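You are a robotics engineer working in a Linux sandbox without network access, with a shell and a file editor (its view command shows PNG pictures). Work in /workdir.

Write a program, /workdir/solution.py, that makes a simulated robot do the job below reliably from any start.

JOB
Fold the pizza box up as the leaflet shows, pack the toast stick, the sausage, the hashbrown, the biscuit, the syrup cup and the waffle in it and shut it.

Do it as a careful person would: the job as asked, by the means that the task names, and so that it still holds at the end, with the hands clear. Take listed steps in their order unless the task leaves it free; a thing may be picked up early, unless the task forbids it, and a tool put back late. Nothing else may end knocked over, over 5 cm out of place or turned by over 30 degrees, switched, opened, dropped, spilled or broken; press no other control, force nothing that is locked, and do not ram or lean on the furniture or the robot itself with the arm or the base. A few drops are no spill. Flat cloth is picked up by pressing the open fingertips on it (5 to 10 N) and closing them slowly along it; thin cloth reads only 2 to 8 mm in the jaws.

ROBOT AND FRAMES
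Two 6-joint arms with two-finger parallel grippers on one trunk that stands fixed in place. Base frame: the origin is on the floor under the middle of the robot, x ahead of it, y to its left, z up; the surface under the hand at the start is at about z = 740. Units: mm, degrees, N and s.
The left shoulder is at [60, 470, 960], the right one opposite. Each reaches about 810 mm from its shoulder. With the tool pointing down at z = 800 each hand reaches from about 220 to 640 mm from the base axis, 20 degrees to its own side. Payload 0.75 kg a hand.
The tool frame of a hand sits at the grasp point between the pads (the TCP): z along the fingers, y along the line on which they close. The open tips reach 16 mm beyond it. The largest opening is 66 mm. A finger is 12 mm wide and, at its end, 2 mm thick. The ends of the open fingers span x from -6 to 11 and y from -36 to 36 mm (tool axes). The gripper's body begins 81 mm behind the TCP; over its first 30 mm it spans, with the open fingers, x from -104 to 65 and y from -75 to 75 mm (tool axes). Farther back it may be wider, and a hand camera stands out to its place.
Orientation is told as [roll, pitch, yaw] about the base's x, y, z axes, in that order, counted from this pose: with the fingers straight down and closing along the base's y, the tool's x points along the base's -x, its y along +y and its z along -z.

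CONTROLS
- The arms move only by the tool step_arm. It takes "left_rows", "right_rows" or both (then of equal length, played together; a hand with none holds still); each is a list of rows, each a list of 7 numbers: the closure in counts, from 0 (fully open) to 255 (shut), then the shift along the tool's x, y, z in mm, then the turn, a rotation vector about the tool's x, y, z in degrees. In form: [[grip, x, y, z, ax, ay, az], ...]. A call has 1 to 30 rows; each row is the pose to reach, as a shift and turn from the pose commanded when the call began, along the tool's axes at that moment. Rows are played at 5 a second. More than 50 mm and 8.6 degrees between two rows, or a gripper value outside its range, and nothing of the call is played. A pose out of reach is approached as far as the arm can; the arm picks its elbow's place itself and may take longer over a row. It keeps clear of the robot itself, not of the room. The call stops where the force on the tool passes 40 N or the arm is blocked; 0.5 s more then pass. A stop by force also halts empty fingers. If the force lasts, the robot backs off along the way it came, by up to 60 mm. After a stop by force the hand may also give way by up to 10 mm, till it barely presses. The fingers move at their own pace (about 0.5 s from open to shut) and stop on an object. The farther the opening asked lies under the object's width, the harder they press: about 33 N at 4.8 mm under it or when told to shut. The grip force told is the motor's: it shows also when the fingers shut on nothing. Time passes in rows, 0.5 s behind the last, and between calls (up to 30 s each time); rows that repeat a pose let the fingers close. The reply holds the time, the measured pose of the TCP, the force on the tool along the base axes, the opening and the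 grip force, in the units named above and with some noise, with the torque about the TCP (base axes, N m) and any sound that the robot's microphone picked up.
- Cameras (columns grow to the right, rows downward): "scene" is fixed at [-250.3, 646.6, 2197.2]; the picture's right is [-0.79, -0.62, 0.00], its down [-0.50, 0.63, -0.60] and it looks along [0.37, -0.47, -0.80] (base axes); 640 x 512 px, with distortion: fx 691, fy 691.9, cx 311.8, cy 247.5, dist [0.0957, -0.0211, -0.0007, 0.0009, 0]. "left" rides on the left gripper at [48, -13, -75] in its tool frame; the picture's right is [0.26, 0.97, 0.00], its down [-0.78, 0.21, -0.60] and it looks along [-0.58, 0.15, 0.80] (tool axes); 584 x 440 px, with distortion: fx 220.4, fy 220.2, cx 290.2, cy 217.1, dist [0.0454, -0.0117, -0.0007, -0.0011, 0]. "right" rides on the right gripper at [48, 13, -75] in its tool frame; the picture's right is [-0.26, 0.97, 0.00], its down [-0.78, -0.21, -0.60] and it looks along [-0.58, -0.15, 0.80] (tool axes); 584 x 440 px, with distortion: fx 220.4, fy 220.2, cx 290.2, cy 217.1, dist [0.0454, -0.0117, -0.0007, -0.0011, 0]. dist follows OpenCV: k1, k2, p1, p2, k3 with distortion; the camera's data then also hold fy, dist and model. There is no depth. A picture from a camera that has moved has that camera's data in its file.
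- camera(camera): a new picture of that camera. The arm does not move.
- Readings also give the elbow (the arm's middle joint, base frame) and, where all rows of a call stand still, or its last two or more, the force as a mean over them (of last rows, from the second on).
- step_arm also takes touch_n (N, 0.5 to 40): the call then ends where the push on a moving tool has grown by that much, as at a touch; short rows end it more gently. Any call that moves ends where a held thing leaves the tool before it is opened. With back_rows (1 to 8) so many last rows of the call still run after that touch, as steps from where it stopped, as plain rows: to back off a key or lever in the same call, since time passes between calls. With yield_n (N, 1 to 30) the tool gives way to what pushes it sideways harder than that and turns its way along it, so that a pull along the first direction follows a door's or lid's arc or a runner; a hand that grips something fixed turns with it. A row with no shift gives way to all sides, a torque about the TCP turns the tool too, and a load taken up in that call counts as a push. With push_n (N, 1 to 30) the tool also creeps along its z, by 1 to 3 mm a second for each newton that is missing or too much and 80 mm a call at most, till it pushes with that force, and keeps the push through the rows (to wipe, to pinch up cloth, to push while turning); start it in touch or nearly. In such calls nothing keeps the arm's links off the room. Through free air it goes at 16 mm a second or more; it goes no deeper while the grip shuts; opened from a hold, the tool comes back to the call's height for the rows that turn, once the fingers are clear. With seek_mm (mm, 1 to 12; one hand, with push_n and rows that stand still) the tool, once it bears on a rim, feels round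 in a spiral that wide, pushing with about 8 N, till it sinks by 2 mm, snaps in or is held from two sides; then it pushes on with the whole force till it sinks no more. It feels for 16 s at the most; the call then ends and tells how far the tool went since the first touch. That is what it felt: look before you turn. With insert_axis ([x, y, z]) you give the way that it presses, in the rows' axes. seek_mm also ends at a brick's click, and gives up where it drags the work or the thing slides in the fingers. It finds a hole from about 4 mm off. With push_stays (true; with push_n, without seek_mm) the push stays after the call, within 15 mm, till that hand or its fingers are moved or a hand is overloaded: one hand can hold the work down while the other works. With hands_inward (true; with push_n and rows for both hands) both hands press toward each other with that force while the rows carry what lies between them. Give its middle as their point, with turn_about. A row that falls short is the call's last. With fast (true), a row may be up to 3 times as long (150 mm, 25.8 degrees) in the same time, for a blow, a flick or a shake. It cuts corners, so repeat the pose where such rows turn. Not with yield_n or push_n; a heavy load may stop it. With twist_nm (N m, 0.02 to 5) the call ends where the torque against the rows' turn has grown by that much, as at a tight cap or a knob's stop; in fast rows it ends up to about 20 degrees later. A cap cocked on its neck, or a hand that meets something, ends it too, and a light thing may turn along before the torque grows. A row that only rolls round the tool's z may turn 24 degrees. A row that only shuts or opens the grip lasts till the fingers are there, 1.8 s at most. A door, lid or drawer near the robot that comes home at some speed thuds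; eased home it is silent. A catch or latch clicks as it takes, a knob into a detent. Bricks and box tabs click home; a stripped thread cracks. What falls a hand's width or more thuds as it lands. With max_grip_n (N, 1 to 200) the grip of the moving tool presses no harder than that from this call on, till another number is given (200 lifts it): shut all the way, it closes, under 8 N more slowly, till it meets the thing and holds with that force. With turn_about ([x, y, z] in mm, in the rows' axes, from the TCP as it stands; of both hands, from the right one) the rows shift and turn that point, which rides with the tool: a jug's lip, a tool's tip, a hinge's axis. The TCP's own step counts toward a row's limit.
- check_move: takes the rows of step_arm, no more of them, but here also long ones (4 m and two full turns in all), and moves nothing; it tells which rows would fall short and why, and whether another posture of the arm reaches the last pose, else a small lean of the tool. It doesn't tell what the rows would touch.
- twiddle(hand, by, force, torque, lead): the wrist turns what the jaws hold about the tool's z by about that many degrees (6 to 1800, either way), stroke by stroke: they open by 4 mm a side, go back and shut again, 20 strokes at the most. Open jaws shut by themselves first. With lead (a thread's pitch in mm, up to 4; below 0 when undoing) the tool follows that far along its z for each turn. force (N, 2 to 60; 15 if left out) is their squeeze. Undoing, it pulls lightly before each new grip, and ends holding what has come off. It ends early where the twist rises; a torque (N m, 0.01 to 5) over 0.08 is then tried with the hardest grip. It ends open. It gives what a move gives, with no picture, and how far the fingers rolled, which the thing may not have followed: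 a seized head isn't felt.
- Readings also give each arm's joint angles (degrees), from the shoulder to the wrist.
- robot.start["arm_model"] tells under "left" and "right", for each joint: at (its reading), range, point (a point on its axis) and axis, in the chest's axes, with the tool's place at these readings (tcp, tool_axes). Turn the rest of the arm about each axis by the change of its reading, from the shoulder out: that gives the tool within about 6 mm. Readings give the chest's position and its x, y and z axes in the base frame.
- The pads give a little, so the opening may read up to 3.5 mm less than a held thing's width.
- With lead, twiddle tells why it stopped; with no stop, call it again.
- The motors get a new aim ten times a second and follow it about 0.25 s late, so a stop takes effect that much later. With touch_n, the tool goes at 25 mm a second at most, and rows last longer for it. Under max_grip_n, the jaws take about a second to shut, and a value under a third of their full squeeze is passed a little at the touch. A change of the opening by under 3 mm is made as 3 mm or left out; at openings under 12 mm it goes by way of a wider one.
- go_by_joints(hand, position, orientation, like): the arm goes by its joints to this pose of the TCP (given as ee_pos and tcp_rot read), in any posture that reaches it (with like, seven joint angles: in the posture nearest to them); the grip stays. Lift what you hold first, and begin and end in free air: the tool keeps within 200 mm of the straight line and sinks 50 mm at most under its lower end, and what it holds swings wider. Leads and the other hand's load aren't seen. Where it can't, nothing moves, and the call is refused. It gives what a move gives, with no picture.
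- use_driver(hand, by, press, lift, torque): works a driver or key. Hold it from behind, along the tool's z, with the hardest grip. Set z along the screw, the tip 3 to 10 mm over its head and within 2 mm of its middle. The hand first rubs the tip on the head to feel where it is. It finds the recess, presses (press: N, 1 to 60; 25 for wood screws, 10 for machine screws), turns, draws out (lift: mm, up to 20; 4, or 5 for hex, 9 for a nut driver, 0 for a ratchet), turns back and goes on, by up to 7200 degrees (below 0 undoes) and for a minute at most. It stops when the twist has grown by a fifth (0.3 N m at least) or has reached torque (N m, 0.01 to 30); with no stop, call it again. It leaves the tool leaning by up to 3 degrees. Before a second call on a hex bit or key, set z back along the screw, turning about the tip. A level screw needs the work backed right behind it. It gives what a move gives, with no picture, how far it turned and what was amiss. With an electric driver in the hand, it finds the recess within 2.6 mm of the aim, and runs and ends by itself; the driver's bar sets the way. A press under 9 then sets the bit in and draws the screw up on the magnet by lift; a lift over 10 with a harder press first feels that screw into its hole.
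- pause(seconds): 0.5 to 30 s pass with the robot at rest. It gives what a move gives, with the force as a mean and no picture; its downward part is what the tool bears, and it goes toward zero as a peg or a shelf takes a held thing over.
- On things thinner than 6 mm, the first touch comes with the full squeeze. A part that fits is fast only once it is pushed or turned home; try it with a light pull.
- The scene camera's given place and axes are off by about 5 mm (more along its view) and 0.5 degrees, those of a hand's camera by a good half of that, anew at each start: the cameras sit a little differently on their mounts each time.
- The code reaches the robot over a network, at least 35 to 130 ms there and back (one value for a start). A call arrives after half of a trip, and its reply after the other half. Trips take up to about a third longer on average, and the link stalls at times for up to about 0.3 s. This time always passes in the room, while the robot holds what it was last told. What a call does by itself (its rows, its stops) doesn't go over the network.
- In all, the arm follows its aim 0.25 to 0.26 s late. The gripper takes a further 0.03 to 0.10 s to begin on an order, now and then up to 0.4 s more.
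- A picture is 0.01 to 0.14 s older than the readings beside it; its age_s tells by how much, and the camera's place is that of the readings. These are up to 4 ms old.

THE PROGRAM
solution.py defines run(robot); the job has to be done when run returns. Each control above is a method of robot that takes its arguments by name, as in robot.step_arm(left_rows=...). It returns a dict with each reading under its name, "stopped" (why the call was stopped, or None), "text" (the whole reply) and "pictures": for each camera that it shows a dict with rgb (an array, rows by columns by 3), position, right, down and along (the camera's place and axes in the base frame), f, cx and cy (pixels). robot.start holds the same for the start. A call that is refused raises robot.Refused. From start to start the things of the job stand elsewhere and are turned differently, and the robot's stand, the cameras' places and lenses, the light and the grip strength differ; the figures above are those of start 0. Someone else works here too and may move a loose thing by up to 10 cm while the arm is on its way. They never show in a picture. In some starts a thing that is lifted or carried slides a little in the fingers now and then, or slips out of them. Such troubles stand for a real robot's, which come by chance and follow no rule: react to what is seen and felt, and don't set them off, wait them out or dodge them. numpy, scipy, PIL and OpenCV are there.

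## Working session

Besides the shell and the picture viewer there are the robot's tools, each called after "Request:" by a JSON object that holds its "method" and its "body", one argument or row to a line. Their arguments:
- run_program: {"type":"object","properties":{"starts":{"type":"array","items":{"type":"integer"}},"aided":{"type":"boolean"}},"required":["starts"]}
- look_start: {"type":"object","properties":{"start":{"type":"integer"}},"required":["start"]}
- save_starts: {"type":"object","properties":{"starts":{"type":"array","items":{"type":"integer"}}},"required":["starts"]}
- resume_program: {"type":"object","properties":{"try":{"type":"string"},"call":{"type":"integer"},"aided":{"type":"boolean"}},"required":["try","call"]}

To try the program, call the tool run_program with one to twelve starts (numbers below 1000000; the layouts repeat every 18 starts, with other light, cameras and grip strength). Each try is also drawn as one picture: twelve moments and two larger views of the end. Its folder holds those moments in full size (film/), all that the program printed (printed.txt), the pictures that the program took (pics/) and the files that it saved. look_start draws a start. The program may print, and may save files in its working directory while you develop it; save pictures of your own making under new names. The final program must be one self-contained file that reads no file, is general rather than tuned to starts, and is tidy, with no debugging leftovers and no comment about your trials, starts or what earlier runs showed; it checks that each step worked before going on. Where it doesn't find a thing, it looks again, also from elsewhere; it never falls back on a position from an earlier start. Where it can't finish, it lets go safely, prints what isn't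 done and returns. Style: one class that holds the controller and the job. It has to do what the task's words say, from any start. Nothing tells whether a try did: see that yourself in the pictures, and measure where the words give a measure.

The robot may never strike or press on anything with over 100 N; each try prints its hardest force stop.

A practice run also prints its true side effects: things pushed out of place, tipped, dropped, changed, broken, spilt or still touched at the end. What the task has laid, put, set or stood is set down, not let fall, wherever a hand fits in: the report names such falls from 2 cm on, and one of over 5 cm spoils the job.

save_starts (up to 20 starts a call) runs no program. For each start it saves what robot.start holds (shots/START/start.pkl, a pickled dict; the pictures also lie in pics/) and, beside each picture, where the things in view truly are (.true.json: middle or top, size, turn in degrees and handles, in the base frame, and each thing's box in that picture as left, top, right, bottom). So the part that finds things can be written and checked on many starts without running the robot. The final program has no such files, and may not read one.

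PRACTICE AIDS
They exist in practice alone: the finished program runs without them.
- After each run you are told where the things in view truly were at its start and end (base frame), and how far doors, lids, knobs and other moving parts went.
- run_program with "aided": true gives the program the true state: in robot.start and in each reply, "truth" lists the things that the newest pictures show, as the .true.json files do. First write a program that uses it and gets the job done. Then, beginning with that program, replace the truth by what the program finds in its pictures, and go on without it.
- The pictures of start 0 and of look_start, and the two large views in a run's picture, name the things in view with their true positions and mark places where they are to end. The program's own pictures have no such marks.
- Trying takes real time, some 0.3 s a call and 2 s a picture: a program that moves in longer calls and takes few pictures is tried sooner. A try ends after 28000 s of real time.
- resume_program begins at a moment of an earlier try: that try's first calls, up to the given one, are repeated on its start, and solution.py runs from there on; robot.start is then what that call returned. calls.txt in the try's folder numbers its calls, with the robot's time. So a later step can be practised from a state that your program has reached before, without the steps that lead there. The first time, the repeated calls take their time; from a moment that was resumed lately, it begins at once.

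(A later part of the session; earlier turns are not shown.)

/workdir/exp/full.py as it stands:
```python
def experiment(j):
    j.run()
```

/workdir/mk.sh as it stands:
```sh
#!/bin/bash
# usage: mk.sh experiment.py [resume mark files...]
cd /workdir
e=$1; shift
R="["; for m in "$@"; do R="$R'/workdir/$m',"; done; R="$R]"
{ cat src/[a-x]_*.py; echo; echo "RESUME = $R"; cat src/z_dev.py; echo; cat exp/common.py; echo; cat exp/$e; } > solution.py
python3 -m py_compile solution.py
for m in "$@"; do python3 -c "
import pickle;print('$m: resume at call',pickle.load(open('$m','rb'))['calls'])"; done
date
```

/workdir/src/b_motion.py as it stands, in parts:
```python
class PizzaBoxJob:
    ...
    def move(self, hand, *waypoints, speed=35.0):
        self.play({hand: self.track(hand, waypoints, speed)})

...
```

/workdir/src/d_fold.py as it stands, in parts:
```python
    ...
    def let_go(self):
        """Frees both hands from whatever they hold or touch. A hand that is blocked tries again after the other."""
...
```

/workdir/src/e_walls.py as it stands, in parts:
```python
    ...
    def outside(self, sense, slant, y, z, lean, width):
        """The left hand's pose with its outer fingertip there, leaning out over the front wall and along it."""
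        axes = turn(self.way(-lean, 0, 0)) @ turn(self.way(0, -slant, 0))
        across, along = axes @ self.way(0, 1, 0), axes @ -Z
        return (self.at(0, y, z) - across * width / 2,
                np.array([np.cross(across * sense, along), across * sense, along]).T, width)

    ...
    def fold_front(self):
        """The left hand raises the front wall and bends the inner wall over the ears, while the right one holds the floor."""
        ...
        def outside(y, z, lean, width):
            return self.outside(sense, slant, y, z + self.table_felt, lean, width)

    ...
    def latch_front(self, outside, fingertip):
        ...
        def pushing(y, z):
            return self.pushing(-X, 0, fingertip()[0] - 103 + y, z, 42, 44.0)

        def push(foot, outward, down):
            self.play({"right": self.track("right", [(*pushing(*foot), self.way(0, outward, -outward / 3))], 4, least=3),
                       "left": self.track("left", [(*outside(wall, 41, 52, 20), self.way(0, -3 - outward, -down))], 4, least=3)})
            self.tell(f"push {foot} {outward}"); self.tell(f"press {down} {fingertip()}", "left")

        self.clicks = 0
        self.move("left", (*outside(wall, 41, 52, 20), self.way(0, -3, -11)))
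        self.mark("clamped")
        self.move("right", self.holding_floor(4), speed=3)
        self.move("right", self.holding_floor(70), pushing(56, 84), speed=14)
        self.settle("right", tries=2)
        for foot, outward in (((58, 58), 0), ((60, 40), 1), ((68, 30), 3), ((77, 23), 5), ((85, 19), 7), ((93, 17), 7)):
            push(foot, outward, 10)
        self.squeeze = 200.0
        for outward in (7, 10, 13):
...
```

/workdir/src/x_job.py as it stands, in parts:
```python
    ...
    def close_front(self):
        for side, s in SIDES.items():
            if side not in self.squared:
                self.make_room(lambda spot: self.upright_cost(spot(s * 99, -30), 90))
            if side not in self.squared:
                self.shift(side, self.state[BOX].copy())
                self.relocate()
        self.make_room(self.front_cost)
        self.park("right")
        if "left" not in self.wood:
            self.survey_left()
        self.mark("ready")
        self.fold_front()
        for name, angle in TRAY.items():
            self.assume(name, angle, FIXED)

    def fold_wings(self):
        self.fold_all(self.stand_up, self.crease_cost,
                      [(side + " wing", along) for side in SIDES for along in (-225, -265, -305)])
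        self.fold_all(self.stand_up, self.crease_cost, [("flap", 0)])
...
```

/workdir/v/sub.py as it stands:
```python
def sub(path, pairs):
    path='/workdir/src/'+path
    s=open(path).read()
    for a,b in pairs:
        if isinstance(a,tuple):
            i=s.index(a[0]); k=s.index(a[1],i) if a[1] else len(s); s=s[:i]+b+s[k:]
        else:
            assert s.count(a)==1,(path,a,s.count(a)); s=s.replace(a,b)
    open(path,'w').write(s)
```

```bash
cd /workdir; python3 - <<'E'
exec(open('/workdir/v/sub.py').read())
sub('x_job.py',[('''        self.fold_front()
        for name''','''        try:
            self.fold_front()
        except Failed:
            if not self.clicks:
                raise
            self.let_go()
        for name''')])
sub('e_walls.py',[('''        self.clicks = 0
        self.move("left", (*outside(wall''','''        self.move("left", (*outside(wall''')])
E
cat mock.sh; grep -n 'click' v/mock*.py | head; time A=0 B=4 ./mock.sh 2>&1 | tail -8
```

```text
#!/bin/bash
# mock.sh [x]
cd /workdir; export OMP_NUM_THREADS=1 OPENBLAS_NUM_THREADS=1
(timeout 560 python3 v/mockall.py "${A:-[0,1,2,3,4,5,6,7,8]}" $1 > /tmp/m1.txt 2>&1 &  timeout 560 python3 v/mockall.py "${B:-[9,10,11,12,13,14,15,16,17]}" $1 > /tmp/m2.txt 2>&1; wait)
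cat /tmp/m1.txt /tmp/m2.txt | grep -vE 'The box is folded|^$|^ ' | awk '!s[$0]++' | cut -c1-170
v/mock.py:20:        self.clicks+=self.force['left'][2]<-25
Traceback (most recent call last):
TypeError: 'int' object is not iterable
real	0m0.815s
user	0m1.106s
sys	0m0.142s
```

```bash
cd /workdir; time A="[0,5]" B="[12,15]" ./mock.sh 2>&1 | tail -8; ./mk.sh full.py
```

```text
0 t 1452 shifts 6 front [ 317 -273   -9] 699 back [ 351 -209   14] 639 front:1 8 18 | toR13 saR18 haL54 haR11 biR14 syL63 syR9 waR43
5 t 1439 shifts 9 front [ 393 -205    3] 662 back [ 386 -120    3] 586 front:1 0 8 | toR12 saR19 haL50 haR9 biR18 syL19 waL76 waR24
12 t 1671 shifts 8 front [ 341 -170   -2] 611 back [ 371 -167   21] 609 front:1 0 1 | toL50 toR4 saL49 saR4 haL48 haR4 biL56 syL29 waL69 waR17
15 t 1396 shifts 7 front [ 296 -282   -3] 695 back [ 324 -242   27] 660 front:1 0 16 | toR16 saR11 haR3 biR18 syR2 waR39
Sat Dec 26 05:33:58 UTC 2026
real	1m9.395s
user	2m0.277s
sys	0m0.559s
```

Request:
{"method": "run_program", "body": {
  "starts": [271,274,275,276,278,279,280,281,282,283,285,287],
  "aided": true
}}

```text
start 271: the program ran to its end; ended at 1783 s after 796 calls; force stops 0; side effects: none; picture: runs/081_start271/film.png
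truly, at the start (base frame, mm): pizza box middle [410.0, -128.0, 741.0], turned 153.0 degrees; toast stick middle [383.0, 187.0, 762.0], turned 5.0 degrees; pizza box inside top [410.0, -129.0, 743.0], turned 153.0 degrees; sausage middle [370.0, 247.0, 762.0], turned 0.0 degrees; hashbrown middle [331.0, 325.0, 760.0], turned 91.0 degrees; biscuit middle [421.0, 329.0, 764.0], turned 3.0 degrees; syrup cup middle [326.0, 420.0, 763.0], turned 3.0 degrees; waffle middle [416.0, 416.0, 760.0], turned 6.0 degrees; pizza box right front ear middle [360.0, 42.0, 741.0], turned to -0.0 degrees (shut 90.0, open 0.0); pizza box right side middle [301.0, -71.0, 741.0], turned to 0.0 degrees (shut 90.0, open 0.0); pizza box front wall middle [469.0, -14.0, 741.0], turned to -0.0 degrees (shut 90.0, open 0.0); pizza box wall top middle [483.0, 13.0, 741.0], turned to -0.0 degrees (shut 90.0, open 0.0); pizza box inner wall middle [496.0, 39.0, 741.0], turned to 0.0 degrees (shut 90.0, open 0.0); pizza box right back ear middle [243.0, -185.0, 741.0], turned to 0.0 degrees (shut 90.0, open 0.0); pizza box back wall middle [352.0, -242.0, 741.0], turned to -0.0 degrees (shut 90.0, open 0.0); serving board middle [377.0, 302.0, 746.0], turned 3.0 degrees
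truly, at the end (base frame, mm): pizza box middle [392.0, -28.0, 741.0], turned -179.0 degrees; toast stick middle [383.0, 187.0, 762.0], turned 5.0 degrees; pizza box inside top [392.0, -30.0, 743.0], turned -179.0 degrees; sausage middle [370.0, 247.0, 762.0], turned 0.0 degrees; hashbrown middle [331.0, 325.0, 760.0], turned 91.0 degrees; syrup cup middle [326.0, 420.0, 763.0], turned 3.0 degrees; waffle middle [416.0, 416.0, 760.0], turned 6.0 degrees; pizza box wall top middle [391.0, 70.0, 795.0], turned to 78.7 degrees (shut 90.0, open 0.0); pizza box inner wall middle [391.0, 67.0, 770.0], turned to 100.4 degrees (shut 90.0, open 0.0); pizza box front wall middle [391.0, 74.0, 768.0], turned to 89.6 degrees (shut 90.0, open 0.0); pizza box left front ear middle [458.0, 71.0, 768.0], turned to 89.6 degrees (shut 90.0, open 0.0); pizza box right front ear middle [323.0, 70.0, 768.0], turned to 89.6 degrees (shut 90.0, open 0.0); pizza box left back ear middle [461.0, -122.0, 768.0], turned to 96.9 degrees (shut 90.0, open 0.0); pizza box left side middle [489.0, -27.0, 768.0], turned to 89.2 degrees (shut 90.0, open 0.0); pizza box right side middle [295.0, -29.0, 768.0], turned to 89.1 degrees (shut 90.0, open 0.0); pizza box left lid wing middle [487.0, -281.0, 769.0], turned to 90.9 degrees (shut 90.0, open 0.0)
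truly, parts that move: pizza box right front ear turns from 90 (shut) to 0 (open) degrees: -0 at the start, -27 to 143.5 on the way, 89.6 at the end; pizza box right side turns from 90 (shut) to 0 (open) degrees: 0 at the start, 0 to 147.4 on the way, 89.1 at the end; pizza box front wall turns from 90 (shut) to 0 (open) degrees: -0 at the start, -1.3 to 90.5 on the way, 89.6 at the end; pizza box wall top turns from 90 (shut) to 0 (open) degrees: -0 at the start, -0.1 to 80.5 on the way, 78.7 at the end; pizza box inner wall turns from 90 (shut) to 0 (open) degrees: 0 at the start, 0 to 129.5 on the way, 100.4 at the end; pizza box right back ear turns from 90 (shut) to 0 (open) degrees: 0 at the start, -27.4 to 157.9 on the way, 94.5 at the end; pizza box back wall turns from 90 (shut) to 0 (open) degrees: -0 at the start, -0.3 to 6 on the way, 5 at the end; pizza box left lid wing turns from 90 (shut) to 0 (open) degrees: 0 at the start, 0 to 160.3 on the way, 90.9 at the end
Stopped because the right hand can't reach [ 480. -142.  902.]. Not done: raising the back wall and the lid, packing the foods, shutting the lid.

start 274: the program ran to its end; ended at 2153 s after 925 calls; force stops 0; side effects: none; picture: runs/081_start274/film.png
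truly, at the start (base frame, mm): pizza box middle [517.0, -284.0, 741.0], turned 162.0 degrees; toast stick middle [510.0, 279.0, 762.0], turned 172.0 degrees; pizza box inside top [516.0, -286.0, 743.0], turned 162.0 degrees; sausage middle [510.0, 219.0, 762.0], turned 167.0 degrees; hashbrown middle [531.0, 134.0, 760.0], turned -102.0 degrees; biscuit middle [442.0, 149.0, 764.0], turned 170.0 degrees; syrup cup middle [515.0, 40.0, 763.0], turned 170.0 degrees; waffle middle [428.0, 63.0, 760.0], turned 173.0 degrees; serving board middle [491.0, 166.0, 746.0], turned 170.0 degrees; pizza box right front ear middle [440.0, -125.0, 742.0], turned to -0.0 degrees (shut 90.0, open 0.0); pizza box right side middle [400.0, -246.0, 741.0], turned to -0.0 degrees (shut 90.0, open 0.0); pizza box front wall middle [557.0, -163.0, 741.0], turned to -0.0 degrees (shut 90.0, open 0.0); pizza box wall top middle [566.0, -134.0, 741.0], turned to 0.0 degrees (shut 90.0, open 0.0); pizza box inner wall middle [575.0, -106.0, 741.0], turned to 0.0 degrees (shut 90.0, open 0.0); pizza box right back ear middle [360.0, -367.0, 741.0], turned to 0.0 degrees (shut 90.0, open 0.0); pizza box back wall middle [476.0, -406.0, 742.0], turned to 0.0 degrees (shut 90.0, open 0.0)
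truly, at the end (base frame, mm): 
truly, parts that move: pizza box right front ear turns from 90 (shut) to 0 (open) degrees: -0 at the start, -23.5 to 142.5 on the way, 89.6 at the end; pizza box right side turns from 90 (shut) to 0 (open) degrees: -0 at the start, -0 to 146.2 on the way, 89.4 at the end; pizza box front wall turns from 90 (shut) to 0 (open) degrees: -0 at the start, -0.2 to 90.5 on the way, 89.6 at the end; pizza box wall top turns from 90 (shut) to 0 (open) degrees: 0 at the start, 0 to 80.7 on the way, 79.3 at the end; pizza box inner wall turns from 90 (shut) to 0 (open) degrees: 0 at the start, 0 to 130.6 on the way, 99.8 at the end; pizza box right back ear turns from 90 (shut) to 0 (open) degrees: 0 at the start, -23.8 to 161.1 on the way, 91.8 at the end; pizza box back wall turns from 90 (shut) to 0 (open) degrees: 0 at the start, -0.3 to 90.5 on the way, 89.8 at the end; pizza box lid flap turns from 90 (shut) to 0 (open) degrees: 0 at the start, -0.1 to 138.6 on the way, 88.9 at the end
The box is folded, packed and shut.

start 275: the program ran to its end; ended at 2273 s after 1069 calls; force stops 1, the hardest at 40 N; side effects: none; picture: runs/081_start275/film.png
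truly, at the start (base frame, mm): pizza box middle [422.0, -227.0, 741.0], turned -172.0 degrees; toast stick middle [284.0, 95.0, 762.0], turned -84.0 degrees; pizza box inside top [422.0, -229.0, 743.0], turned -172.0 degrees; sausage middle [343.0, 110.0, 762.0], turned -89.0 degrees; hashbrown middle [420.0, 151.0, 760.0], turned 2.0 degrees; biscuit middle [427.0, 61.0, 764.0], turned -86.0 degrees; syrup cup middle [514.0, 158.0, 763.0], turned -86.0 degrees; waffle middle [513.0, 68.0, 760.0], turned -83.0 degrees; serving board middle [398.0, 104.0, 746.0], turned -86.0 degrees; pizza box inner wall middle [397.0, -41.0, 741.0], turned to 0.0 degrees (shut 90.0, open 0.0); pizza box right front ear middle [283.0, -117.0, 741.0], turned to -0.0 degrees (shut 90.0, open 0.0); pizza box right side middle [299.0, -243.0, 741.0], turned to 0.0 degrees (shut 90.0, open 0.0); pizza box front wall middle [405.0, -100.0, 741.0], turned to -0.0 degrees (shut 90.0, open 0.0); pizza box wall top middle [401.0, -70.0, 741.0], turned to -0.0 degrees (shut 90.0, open 0.0); pizza box left front ear middle [527.0, -85.0, 741.0], turned to -0.0 degrees (shut 90.0, open 0.0); pizza box right back ear middle [316.0, -370.0, 741.0], turned to 0.0 degrees (shut 90.0, open 0.0)
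truly, at the end (base frame, mm): 
truly, parts that move: pizza box inner wall turns from 90 (shut) to 0 (open) degrees: 0 at the start, -0.4 to 123.8 on the way, 100.5 at the end; pizza box right front ear turns from 90 (shut) to 0 (open) degrees: -0 at the start, -18.6 to 142.1 on the way, 89.6 at the end; pizza box right side turns from 90 (shut) to 0 (open) degrees: 0 at the start, 0 to 144.3 on the way, 89.6 at the end; pizza box front wall turns from 90 (shut) to 0 (open) degrees: -0 at the start, -0.2 to 90.5 on the way, 89.6 at the end; pizza box wall top turns from 90 (shut) to 0 (open) degrees: -0 at the start, -0.7 to 81.1 on the way, 78.6 at the end; pizza box left front ear turns from 90 (shut) to 0 (open) degrees: -0 at the start, -16.4 to 141.4 on the way, 89.6 at the end; pizza box right back ear turns from 90 (shut) to 0 (open) degrees: 0 at the start, -19 to 160.2 on the way, 89.5 at the end; pizza box lid flap turns from 90 (shut) to 0 (open) degrees: 0 at the start, 0 to 125.5 on the way, 85.7 at the end
The box is folded, packed and shut.

start 276: the program ran to its end; ended at 2343 s after 1069 calls; force stops 0; side effects: none; picture: runs/081_start276/film.png
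truly, at the start (base frame, mm): pizza box middle [407.0, -210.0, 741.0], turned -178.0 degrees; toast stick middle [352.0, 288.0, 762.0], turned -164.0 degrees; pizza box inside top [407.0, -212.0, 743.0], turned -178.0 degrees; sausage middle [377.0, 232.0, 762.0], turned -169.0 degrees; hashbrown middle [431.0, 164.0, 760.0], turned -78.0 degrees; biscuit middle [344.0, 141.0, 764.0], turned -166.0 degrees; syrup cup middle [454.0, 72.0, 763.0], turned -166.0 degrees; waffle middle [365.0, 57.0, 760.0], turned -163.0 degrees; pizza box right front ear middle [279.0, -87.0, 741.0], turned to -0.0 degrees (shut 90.0, open 0.0); pizza box right side middle [284.0, -214.0, 741.0], turned to 0.0 degrees (shut 90.0, open 0.0); pizza box front wall middle [402.0, -82.0, 741.0], turned to -0.0 degrees (shut 90.0, open 0.0); pizza box wall top middle [401.0, -52.0, 741.0], turned to -0.0 degrees (shut 90.0, open 0.0); pizza box inner wall middle [400.0, -22.0, 741.0], turned to 0.0 degrees (shut 90.0, open 0.0); serving board middle [381.0, 177.0, 746.0], turned -166.0 degrees; pizza box left front ear middle [525.0, -78.0, 741.0], turned to -0.0 degrees (shut 90.0, open 0.0); pizza box right back ear middle [289.0, -342.0, 741.0], turned to 0.0 degrees (shut 90.0, open 0.0)
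truly, at the end (base frame, mm): 
truly, parts that move: pizza box right front ear turns from 90 (shut) to 0 (open) degrees: -0 at the start, -27.8 to 145.3 on the way, 89.6 at the end; pizza box right side turns from 90 (shut) to 0 (open) degrees: 0 at the start, 0 to 148.1 on the way, 89.6 at the end; pizza box front wall turns from 90 (shut) to 0 (open) degrees: -0 at the start, -3 to 90.5 on the way, 89.6 at the end; pizza box wall top turns from 90 (shut) to 0 (open) degrees: -0 at the start, -3.7 to 80.5 on the way, 79.1 at the end; pizza box inner wall turns from 90 (shut) to 0 (open) degrees: 0 at the start, 0 to 126.9 on the way, 100 at the end; pizza box left front ear turns from 90 (shut) to 0 (open) degrees: -0 at the start, -17.4 to 143.5 on the way, 89.6 at the end; pizza box right back ear turns from 90 (shut) to 0 (open) degrees: 0 at the start, -28.2 to 159.4 on the way, 89.5 at the end; pizza box lid flap turns from 90 (shut) to 0 (open) degrees: 0 at the start, 0 to 125.3 on the way, 85.6 at the end
The box is folded, packed and shut.

start 278: the program ran to its end; ended at 1002 s after 449 calls; force stops 0; side effects: none; picture: runs/081_start278/film.png
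truly, at the start (base frame, mm): pizza box middle [347.0, -325.0, 741.0], turned -166.0 degrees; toast stick middle [320.0, -27.0, 762.0], turned -24.0 degrees; pizza box inside top [347.0, -327.0, 743.0], turned -166.0 degrees; sausage middle [338.0, 32.0, 762.0], turned -29.0 degrees; hashbrown middle [342.0, 119.0, 760.0], turned 62.0 degrees; biscuit middle [423.0, 79.0, 764.0], turned -26.0 degrees; syrup cup middle [384.0, 204.0, 763.0], turned -26.0 degrees; waffle middle [461.0, 157.0, 760.0], turned -23.0 degrees; serving board middle [371.0, 77.0, 746.0], turned -26.0 degrees; pizza box inner wall middle [302.0, -143.0, 741.0], turned to 0.0 degrees (shut 90.0, open 0.0); pizza box wall top middle [309.0, -172.0, 741.0], turned to -0.0 degrees (shut 90.0, open 0.0); pizza box front wall middle [316.0, -201.0, 741.0], turned to -0.0 degrees (shut 90.0, open 0.0); pizza box left front ear middle [436.0, -172.0, 741.0], turned to -0.0 degrees (shut 90.0, open 0.0); pizza box right front ear middle [197.0, -231.0, 741.0], turned to -0.0 degrees (shut 90.0, open 0.0); pizza box left side middle [467.0, -295.0, 741.0], turned to 0.0 degrees (shut 90.0, open 0.0); pizza box right side middle [227.0, -355.0, 741.0], turned to 0.0 degrees (shut 90.0, open 0.0)
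truly, at the end (base frame, mm): pizza box middle [293.0, -282.0, 741.0], turned 176.0 degrees; toast stick middle [320.0, -27.0, 762.0], turned -24.0 degrees; pizza box inside top [293.0, -283.0, 743.0], turned 176.0 degrees; sausage middle [338.0, 32.0, 762.0], turned -29.0 degrees; hashbrown middle [342.0, 119.0, 760.0], turned 62.0 degrees; biscuit middle [423.0, 79.0, 764.0], turned -26.0 degrees; syrup cup middle [384.0, 204.0, 763.0], turned -26.0 degrees; waffle middle [461.0, 157.0, 760.0], turned -23.0 degrees; pizza box inner wall middle [305.0, -114.0, 784.0], turned to 49.4 degrees (shut 90.0, open 0.0); pizza box left back ear middle [356.0, -394.0, 770.0], turned to 71.6 degrees (shut 90.0, open 0.0); pizza box right back ear middle [218.0, -378.0, 769.0], turned to 83.7 degrees (shut 90.0, open 0.0); pizza box wall top middle [304.0, -127.0, 759.0], turned to 1.7 degrees (shut 90.0, open 0.0); pizza box back wall middle [284.0, -410.0, 742.0], turned to 0.0 degrees (shut 90.0, open 0.0); pizza box front wall middle [302.0, -155.0, 750.0], turned to 17.5 degrees (shut 90.0, open 0.0); pizza box left front ear middle [370.0, -186.0, 770.0], turned to 83.6 degrees (shut 90.0, open 0.0); pizza box right front ear middle [233.0, -175.0, 769.0], turned to 83.0 degrees (shut 90.0, open 0.0)
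truly, parts that move: pizza box inner wall turns from 90 (shut) to 0 (open) degrees: 0 at the start, 0 to 105.1 on the way, 49.4 at the end; pizza box wall top turns from 90 (shut) to 0 (open) degrees: -0 at the start, -0.2 to 13.1 on the way, 1.7 at the end; pizza box front wall turns from 90 (shut) to 0 (open) degrees: -0 at the start, -0.2 to 38.8 on the way, 17.5 at the end; pizza box left front ear turns from 90 (shut) to 0 (open) degrees: -0 at the start, -16.3 to 142.4 on the way, 83.6 at the end; pizza box right front ear turns from 90 (shut) to 0 (open) degrees: -0 at the start, -30 to 144.7 on the way, 83 at the end; pizza box left side turns from 90 (shut) to 0 (open) degrees: 0 at the start, 0 to 143.5 on the way, 85.6 at the end; pizza box right side turns from 90 (shut) to 0 (open) degrees: 0 at the start, 0 to 148.7 on the way, 88.5 at the end; pizza box lid flap turns from 90 (shut) to 0 (open) degrees: 0 at the start, 0 to 0 on the way, 0 at the end
Stopped because the left hand doesn't get under the front wall. Not done: folding the front wall, folding the wings and the flap, raising the back wall and the lid, packing the foods, shutting the lid.

start 279: the program ran to its end; ended at 1645 s after 741 calls; force stops 0; side effects: none; picture: runs/081_start279/film.png
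truly, at the start (base frame, mm): pizza box middle [427.0, -320.0, 741.0], turned 157.0 degrees; toast stick middle [315.0, 9.0, 762.0], turned -4.0 degrees; pizza box inside top [427.0, -322.0, 743.0], turned 157.0 degrees; sausage middle [311.0, 70.0, 762.0], turned -9.0 degrees; hashbrown middle [285.0, 153.0, 760.0], turned 82.0 degrees; biscuit middle [374.0, 144.0, 764.0], turned -6.0 degrees; syrup cup middle [295.0, 248.0, 763.0], turned -6.0 degrees; waffle middle [384.0, 230.0, 760.0], turned -3.0 degrees; serving board middle [327.0, 123.0, 746.0], turned -6.0 degrees; pizza box right front ear middle [365.0, -154.0, 741.0], turned to -0.0 degrees (shut 90.0, open 0.0); pizza box right side middle [314.0, -271.0, 741.0], turned to 0.0 degrees (shut 90.0, open 0.0); pizza box front wall middle [478.0, -202.0, 741.0], turned to -0.0 degrees (shut 90.0, open 0.0); pizza box wall top middle [490.0, -175.0, 741.0], turned to -0.0 degrees (shut 90.0, open 0.0); pizza box inner wall middle [502.0, -148.0, 741.0], turned to 0.0 degrees (shut 90.0, open 0.0); pizza box right back ear middle [264.0, -388.0, 741.0], turned to 0.0 degrees (shut 90.0, open 0.0)
truly, at the end (base frame, mm): pizza box middle [412.0, -135.0, 741.0], turned -175.0 degrees; toast stick middle [242.0, 26.0, 762.0], turned -18.0 degrees; pizza box inside top [412.0, -137.0, 743.0], turned -175.0 degrees; sausage middle [253.0, 86.0, 762.0], turned -24.0 degrees; hashbrown middle [249.0, 173.0, 760.0], turned 67.0 degrees; biscuit middle [333.0, 141.0, 764.0], turned -20.0 degrees; syrup cup middle [282.0, 262.0, 763.0], turned -21.0 degrees; waffle middle [363.0, 223.0, 760.0], turned -18.0 degrees; pizza box lid flap middle [430.0, -332.0, 970.0], turned to 65.4 degrees (shut 90.0, open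 0.0); pizza box left lid wing middle [516.0, -286.0, 875.0], turned to 96.1 degrees (shut 90.0, open 0.0); pizza box lid middle [428.0, -313.0, 864.0], turned to 30.9 degrees (shut 90.0, open 0.0); pizza box right lid wing middle [336.0, -303.0, 875.0], turned to 92.6 degrees (shut 90.0, open 0.0); pizza box left back ear middle [488.0, -223.0, 769.0], turned to 96.0 degrees (shut 90.0, open 0.0); pizza box right back ear middle [352.0, -232.0, 768.0], turned to 103.3 degrees (shut 90.0, open 0.0); pizza box back wall middle [423.0, -257.0, 758.0], turned to 37.8 degrees (shut 90.0, open 0.0); pizza box wall top middle [403.0, -37.0, 795.0], turned to 79.1 degrees (shut 90.0, open 0.0)
truly, parts that move: pizza box right front ear turns from 90 (shut) to 0 (open) degrees: -0 at the start, -30 to 144.9 on the way, 89.6 at the end; pizza box right side turns from 90 (shut) to 0 (open) degrees: 0 at the start, 0 to 148.7 on the way, 89.4 at the end; pizza box front wall turns from 90 (shut) to 0 (open) degrees: -0 at the start, -0.2 to 90.5 on the way, 89.6 at the end; pizza box wall top turns from 90 (shut) to 0 (open) degrees: -0 at the start, -1 to 80.4 on the way, 79.1 at the end; pizza box inner wall turns from 90 (shut) to 0 (open) degrees: 0 at the start, 0 to 133.4 on the way, 100 at the end; pizza box right back ear turns from 90 (shut) to 0 (open) degrees: 0 at the start, -30.6 to 172 on the way, 103.3 at the end; pizza box left lid wing turns from 90 (shut) to 0 (open) degrees: 0 at the start, 0 to 162.2 on the way, 96.1 at the end; pizza box lid flap turns from 90 (shut) to 0 (open) degrees: 0 at the start, 0 to 125.8 on the way, 65.4 at the end
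Stopped because the box can't be found. Not done: raising the back wall and the lid, packing the foods, shutting the lid.

start 280: the program ran to its end; ended at 2199 s after 947 calls; force stops 0; side effects: none; picture: runs/081_start280/film.png
truly, at the start (base frame, mm): pizza box middle [387.0, -380.0, 741.0], turned 155.0 degrees; toast stick middle [300.0, 149.0, 762.0], turned -103.0 degrees; pizza box inside top [386.0, -381.0, 743.0], turned 155.0 degrees; sausage middle [360.0, 143.0, 762.0], turned -108.0 degrees; hashbrown middle [447.0, 156.0, 760.0], turned -17.0 degrees; biscuit middle [424.0, 69.0, 764.0], turned -105.0 degrees; syrup cup middle [539.0, 131.0, 763.0], turned -105.0 degrees; waffle middle [508.0, 47.0, 760.0], turned -102.0 degrees; serving board middle [411.0, 119.0, 746.0], turned -105.0 degrees; pizza box right front ear middle [329.0, -212.0, 741.0], turned to -0.0 degrees (shut 90.0, open 0.0); pizza box inner wall middle [466.0, -210.0, 741.0], turned to 0.0 degrees (shut 90.0, open 0.0); pizza box wall top middle [454.0, -236.0, 741.0], turned to -0.0 degrees (shut 90.0, open 0.0); pizza box front wall middle [441.0, -263.0, 741.0], turned to -0.0 degrees (shut 90.0, open 0.0); pizza box right side middle [275.0, -327.0, 741.0], turned to 0.0 degrees (shut 90.0, open 0.0); pizza box left front ear middle [552.0, -316.0, 741.0], turned to -0.0 degrees (shut 90.0, open 0.0); pizza box right back ear middle [221.0, -443.0, 741.0], turned to 0.0 degrees (shut 90.0, open 0.0)
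truly, at the end (base frame, mm): 
truly, parts that move: pizza box right front ear turns from 90 (shut) to 0 (open) degrees: -0 at the start, -41.1 to 145.8 on the way, 89.6 at the end; pizza box inner wall turns from 90 (shut) to 0 (open) degrees: 0 at the start, 0 to 134.2 on the way, 99.7 at the end; pizza box wall top turns from 90 (shut) to 0 (open) degrees: -0 at the start, -0 to 80.6 on the way, 79.4 at the end; pizza box front wall turns from 90 (shut) to 0 (open) degrees: -0 at the start, -0.5 to 91.1 on the way, 89.6 at the end; pizza box right side turns from 90 (shut) to 0 (open) degrees: 0 at the start, 0 to 151.4 on the way, 89.4 at the end; pizza box left front ear turns from 90 (shut) to 0 (open) degrees: -0 at the start, -18.8 to 141.8 on the way, 89.6 at the end; pizza box right back ear turns from 90 (shut) to 0 (open) degrees: 0 at the start, -41.5 to 159.8 on the way, 89.6 at the end; pizza box left lid wing turns from 90 (shut) to 0 (open) degrees: 0 at the start, 0 to 163.7 on the way, 97.8 at the end
The box is folded, packed and shut.

start 281: the program ran to its end; ended at 2402 s after 1028 calls; force stops 2, the hardest at 40 N; side effects: none; picture: runs/081_start281/film.png
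truly, at the start (base frame, mm): pizza box middle [486.0, -276.0, 741.0], turned 166.0 degrees; toast stick middle [469.0, 256.0, 762.0], turned -176.0 degrees; pizza box inside top [486.0, -278.0, 743.0], turned 166.0 degrees; sausage middle [481.0, 196.0, 762.0], turned 179.0 degrees; hashbrown middle [518.0, 117.0, 760.0], turned -90.0 degrees; biscuit middle [428.0, 114.0, 764.0], turned -178.0 degrees; syrup cup middle [521.0, 22.0, 763.0], turned -178.0 degrees; waffle middle [431.0, 27.0, 760.0], turned -175.0 degrees; pizza box right side middle [366.0, -247.0, 741.0], turned to 0.0 degrees (shut 90.0, open 0.0); pizza box right front ear middle [397.0, -123.0, 741.0], turned to -0.0 degrees (shut 90.0, open 0.0); serving board middle [472.0, 141.0, 746.0], turned -178.0 degrees; pizza box right back ear middle [336.0, -370.0, 741.0], turned to 0.0 degrees (shut 90.0, open 0.0); pizza box front wall middle [517.0, -152.0, 741.0], turned to -0.0 degrees (shut 90.0, open 0.0); pizza box wall top middle [524.0, -123.0, 741.0], turned to -0.0 degrees (shut 90.0, open 0.0); pizza box inner wall middle [531.0, -95.0, 741.0], turned to 0.0 degrees (shut 90.0, open 0.0); pizza box back wall middle [455.0, -401.0, 741.0], turned to -0.0 degrees (shut 90.0, open 0.0)
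truly, at the end (base frame, mm): pizza box middle [401.0, -159.0, 741.0], turned -180.0 degrees; toast stick middle [349.0, -200.0, 753.0], turned 91.0 degrees; pizza box inside top [401.0, -160.0, 743.0], turned -180.0 degrees; sausage middle [390.0, -209.0, 753.0], turned 91.0 degrees; hashbrown middle [442.0, -212.0, 751.0], turned -88.0 degrees; biscuit middle [349.0, -104.0, 755.0], turned 139.0 degrees; syrup cup middle [396.0, -132.0, 754.0], turned -103.0 degrees; waffle middle [454.0, -112.0, 751.0], turned 91.0 degrees
truly, parts that move: pizza box right side turns from 90 (shut) to 0 (open) degrees: 0 at the start, 0 to 146.7 on the way, 89.1 at the end; pizza box right front ear turns from 90 (shut) to 0 (open) degrees: -0 at the start, -25.1 to 144 on the way, 89.6 at the end; pizza box right back ear turns from 90 (shut) to 0 (open) degrees: 0 at the start, -25.4 to 160.1 on the way, 89.4 at the end; pizza box front wall turns from 90 (shut) to 0 (open) degrees: -0 at the start, -0.2 to 90.6 on the way, 89.6 at the end; pizza box wall top turns from 90 (shut) to 0 (open) degrees: -0 at the start, -0.8 to 80.2 on the way, 77.6 at the end; pizza box inner wall turns from 90 (shut) to 0 (open) degrees: 0 at the start, 0 to 127.3 on the way, 101.4 at the end; pizza box back wall turns from 90 (shut) to 0 (open) degrees: -0 at the start, -0.7 to 90.6 on the way, 53.6 at the end; pizza box lid flap turns from 90 (shut) to 0 (open) degrees: 0 at the start, 0 to 115 on the way, 41.4 at the end
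The box is folded, packed and shut.

start 282: the program ran to its end; ended at 2441 s after 1050 calls; force stops 0; side effects: none; picture: runs/081_start282/film.png
truly, at the start (base frame, mm): pizza box middle [543.0, -251.0, 741.0], turned -175.0 degrees; toast stick middle [453.0, 91.0, 762.0], turned -35.0 degrees; pizza box inside top [543.0, -253.0, 743.0], turned -175.0 degrees; sausage middle [481.0, 145.0, 762.0], turned -40.0 degrees; hashbrown middle [501.0, 230.0, 760.0], turned 51.0 degrees; biscuit middle [573.0, 176.0, 764.0], turned -37.0 degrees; syrup cup middle [558.0, 306.0, 763.0], turned -37.0 degrees; waffle middle [625.0, 246.0, 760.0], turned -34.0 degrees; pizza box right front ear middle [410.0, -134.0, 741.0], turned to -0.0 degrees (shut 90.0, open 0.0); pizza box right side middle [420.0, -261.0, 741.0], turned to 0.0 degrees (shut 90.0, open 0.0); pizza box wall top middle [531.0, -94.0, 741.0], turned to -0.0 degrees (shut 90.0, open 0.0); pizza box inner wall middle [528.0, -64.0, 741.0], turned to -0.0 degrees (shut 90.0, open 0.0); pizza box front wall middle [533.0, -123.0, 741.0], turned to -0.0 degrees (shut 90.0, open 0.0)
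truly, at the end (base frame, mm): pizza box middle [382.0, -79.0, 741.0], turned -180.0 degrees
truly, parts that move: pizza box right front ear turns from 90 (shut) to 0 (open) degrees: -0 at the start, -27.8 to 144.8 on the way, 89.6 at the end; pizza box right side turns from 90 (shut) to 0 (open) degrees: 0 at the start, 0 to 148 on the way, 89.3 at the end; pizza box wall top turns from 90 (shut) to 0 (open) degrees: -0 at the start, -0.3 to 80.3 on the way, 77.9 at the end; pizza box inner wall turns from 90 (shut) to 0 (open) degrees: -0 at the start, -0.1 to 136.1 on the way, 101.1 at the end; pizza box front wall turns from 90 (shut) to 0 (open) degrees: -0 at the start, -0.2 to 90.6 on the way, 89.6 at the end; pizza box lid flap turns from 90 (shut) to 0 (open) degrees: 0 at the start, 0 to 122.2 on the way, 87.4 at the end; pizza box right lid wing turns from 90 (shut) to 0 (open) degrees: 0 at the start, 0 to 164.4 on the way, 92.2 at the end; pizza box lid turns from 90 (shut) to 0 (open) degrees: 0 at the start, -0.1 to 92.5 on the way, 92.5 at the end
The box is folded, packed and shut.

start 283: the program ran to its end; ended at 2159 s after 960 calls; force stops 0; side effects: none; picture: runs/081_start283/film.png
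truly, at the start (base frame, mm): pizza box middle [503.0, -320.0, 741.0], turned 155.0 degrees; toast stick middle [546.0, 15.0, 762.0], turned 19.0 degrees; pizza box inside top [503.0, -321.0, 743.0], turned 155.0 degrees; sausage middle [519.0, 69.0, 762.0], turned 14.0 degrees; hashbrown middle [461.0, 135.0, 760.0], turned 105.0 degrees; biscuit middle [547.0, 162.0, 764.0], turned 17.0 degrees; syrup cup middle [433.0, 226.0, 763.0], turned 17.0 degrees; waffle middle [521.0, 245.0, 760.0], turned 20.0 degrees; pizza box right front ear middle [446.0, -152.0, 741.0], turned to -0.0 degrees (shut 90.0, open 0.0); pizza box right side middle [392.0, -268.0, 741.0], turned to 0.0 degrees (shut 90.0, open 0.0); serving board middle [512.0, 125.0, 746.0], turned 17.0 degrees; pizza box front wall middle [558.0, -203.0, 741.0], turned to -0.0 degrees (shut 90.0, open 0.0); pizza box wall top middle [570.0, -176.0, 741.0], turned to -0.0 degrees (shut 90.0, open 0.0); pizza box inner wall middle [583.0, -150.0, 741.0], turned to 0.0 degrees (shut 90.0, open 0.0); pizza box right back ear middle [338.0, -383.0, 741.0], turned to 0.0 degrees (shut 90.0, open 0.0); pizza box back wall middle [449.0, -436.0, 741.0], turned to -0.0 degrees (shut 90.0, open 0.0)
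truly, at the end (base frame, mm): pizza box middle [378.0, -164.0, 741.0], turned -175.0 degrees
truly, parts that move: pizza box right front ear turns from 90 (shut) to 0 (open) degrees: -0 at the start, -38.6 to 144.9 on the way, 89.6 at the end; pizza box right side turns from 90 (shut) to 0 (open) degrees: 0 at the start, 0 to 149.3 on the way, 89.4 at the end; pizza box front wall turns from 90 (shut) to 0 (open) degrees: -0 at the start, -0.2 to 90.6 on the way, 89.6 at the end; pizza box wall top turns from 90 (shut) to 0 (open) degrees: -0 at the start, -0.5 to 81 on the way, 78.7 at the end; pizza box inner wall turns from 90 (shut) to 0 (open) degrees: 0 at the start, 0 to 132.8 on the way, 100.4 at the end; pizza box right back ear turns from 90 (shut) to 0 (open) degrees: 0 at the start, -38.6 to 160.8 on the way, 89.9 at the end; pizza box back wall turns from 90 (shut) to 0 (open) degrees: -0 at the start, -0.4 to 90.6 on the way, 87.7 at the end; pizza box lid flap turns from 90 (shut) to 0 (open) degrees: 0 at the start, 0 to 126 on the way, 86.8 at the end
The box is folded, packed and shut.

start 285: the program ran to its end; ended at 1953 s after 873 calls; force stops 1, the hardest at 40 N; side effects: none; picture: runs/081_start285/film.png
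truly, at the start (base frame, mm): pizza box middle [427.0, -373.0, 741.0], turned 152.0 degrees; toast stick middle [511.0, -33.0, 762.0], turned 67.0 degrees; pizza box inside top [426.0, -375.0, 743.0], turned 152.0 degrees; sausage middle [452.0, -17.0, 762.0], turned 62.0 degrees; hashbrown middle [365.0, -16.0, 760.0], turned 153.0 degrees; biscuit middle [402.0, 66.0, 764.0], turned 65.0 degrees; syrup cup middle [278.0, 24.0, 763.0], turned 65.0 degrees; waffle middle [323.0, 102.0, 760.0], turned 68.0 degrees; serving board middle [406.0, 15.0, 746.0], turned 65.0 degrees; pizza box left side middle [536.0, -431.0, 741.0], turned to 0.0 degrees (shut 90.0, open 0.0); pizza box right front ear middle [378.0, -203.0, 741.0], turned to -0.0 degrees (shut 90.0, open 0.0); pizza box front wall middle [487.0, -260.0, 741.0], turned to -0.0 degrees (shut 90.0, open 0.0); pizza box back wall middle [367.0, -487.0, 741.0], turned to -0.0 degrees (shut 90.0, open 0.0); pizza box left front ear middle [596.0, -319.0, 741.0], turned to -0.0 degrees (shut 90.0, open 0.0); pizza box left back ear middle [476.0, -544.0, 741.0], turned to 0.0 degrees (shut 90.0, open 0.0); pizza box right side middle [318.0, -316.0, 741.0], turned to 0.0 degrees (shut 90.0, open 0.0)
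truly, at the end (base frame, mm): pizza box inside top [332.0, -263.0, 743.0], turned -151.0 degrees
truly, parts that move: pizza box left side turns from 90 (shut) to 0 (open) degrees: 0 at the start, 0 to 143 on the way, 89.5 at the end; pizza box right front ear turns from 90 (shut) to 0 (open) degrees: -0 at the start, -27.9 to 144.3 on the way, 89.6 at the end; pizza box front wall turns from 90 (shut) to 0 (open) degrees: -0 at the start, -0.2 to 90.6 on the way, 89.6 at the end; pizza box back wall turns from 90 (shut) to 0 (open) degrees: -0 at the start, -0.5 to 90.5 on the way, 87.7 at the end; pizza box left front ear turns from 90 (shut) to 0 (open) degrees: -0 at the start, -14.7 to 141.7 on the way, 89.6 at the end; pizza box left back ear turns from 90 (shut) to 0 (open) degrees: 0 at the start, -14.9 to 160 on the way, 89.8 at the end; pizza box right side turns from 90 (shut) to 0 (open) degrees: 0 at the start, 0 to 146.9 on the way, 89.5 at the end; pizza box left lid wing turns from 90 (shut) to 0 (open) degrees: 0 at the start, 0 to 164.2 on the way, 92.3 at the end
The box is folded, packed and shut.

start 287: the program ran to its end; ended at 2115 s after 950 calls; force stops 0; side effects: none; picture: runs/081_start287/film.png
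truly, at the start (base frame, mm): pizza box middle [490.0, -241.0, 741.0], turned 168.0 degrees; toast stick middle [400.0, 214.0, 762.0], turned -76.0 degrees; pizza box inside top [490.0, -243.0, 743.0], turned 168.0 degrees; sausage middle [457.0, 236.0, 762.0], turned -81.0 degrees; hashbrown middle [528.0, 287.0, 760.0], turned 10.0 degrees; biscuit middle [547.0, 199.0, 764.0], turned -78.0 degrees; syrup cup middle [621.0, 307.0, 763.0], turned -78.0 degrees; waffle middle [632.0, 217.0, 760.0], turned -75.0 degrees; serving board middle [513.0, 238.0, 746.0], turned -78.0 degrees; pizza box right front ear middle [396.0, -91.0, 741.0], turned to -0.0 degrees (shut 90.0, open 0.0); pizza box right side middle [370.0, -216.0, 741.0], turned to 0.0 degrees (shut 90.0, open 0.0); pizza box inner wall middle [529.0, -58.0, 741.0], turned to 0.0 degrees (shut 90.0, open 0.0); pizza box front wall middle [517.0, -116.0, 741.0], turned to -0.0 degrees (shut 90.0, open 0.0); pizza box wall top middle [523.0, -86.0, 741.0], turned to -0.0 degrees (shut 90.0, open 0.0); pizza box right back ear middle [344.0, -341.0, 741.0], turned to 0.0 degrees (shut 90.0, open 0.0)
truly, at the end (base frame, mm): pizza box middle [388.0, -39.0, 741.0], turned -179.0 degrees
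truly, parts that move: pizza box right front ear turns from 90 (shut) to 0 (open) degrees: -0 at the start, -27.1 to 144.2 on the way, 89.6 at the end; pizza box right side turns from 90 (shut) to 0 (open) degrees: 0 at the start, 0 to 147.4 on the way, 89.6 at the end; pizza box inner wall turns from 90 (shut) to 0 (open) degrees: 0 at the start, 0 to 128.1 on the way, 98.6 at the end; pizza box front wall turns from 90 (shut) to 0 (open) degrees: -0 at the start, -0.2 to 90.5 on the way, 89.5 at the end; pizza box wall top turns from 90 (shut) to 0 (open) degrees: -0 at the start, -0.4 to 82.4 on the way, 80.5 at the end; pizza box right back ear turns from 90 (shut) to 0 (open) degrees: 0 at the start, -27.5 to 157.1 on the way, 89.9 at the end; pizza box lid flap turns from 90 (shut) to 0 (open) degrees: 0 at the start, -0.3 to 125.5 on the way, 85.6 at the end; pizza box lid turns from 90 (shut) to 0 (open) degrees: 0 at the start, -0.5 to 94.2 on the way, 94.2 at the end
The box is folded, packed and shut.
```

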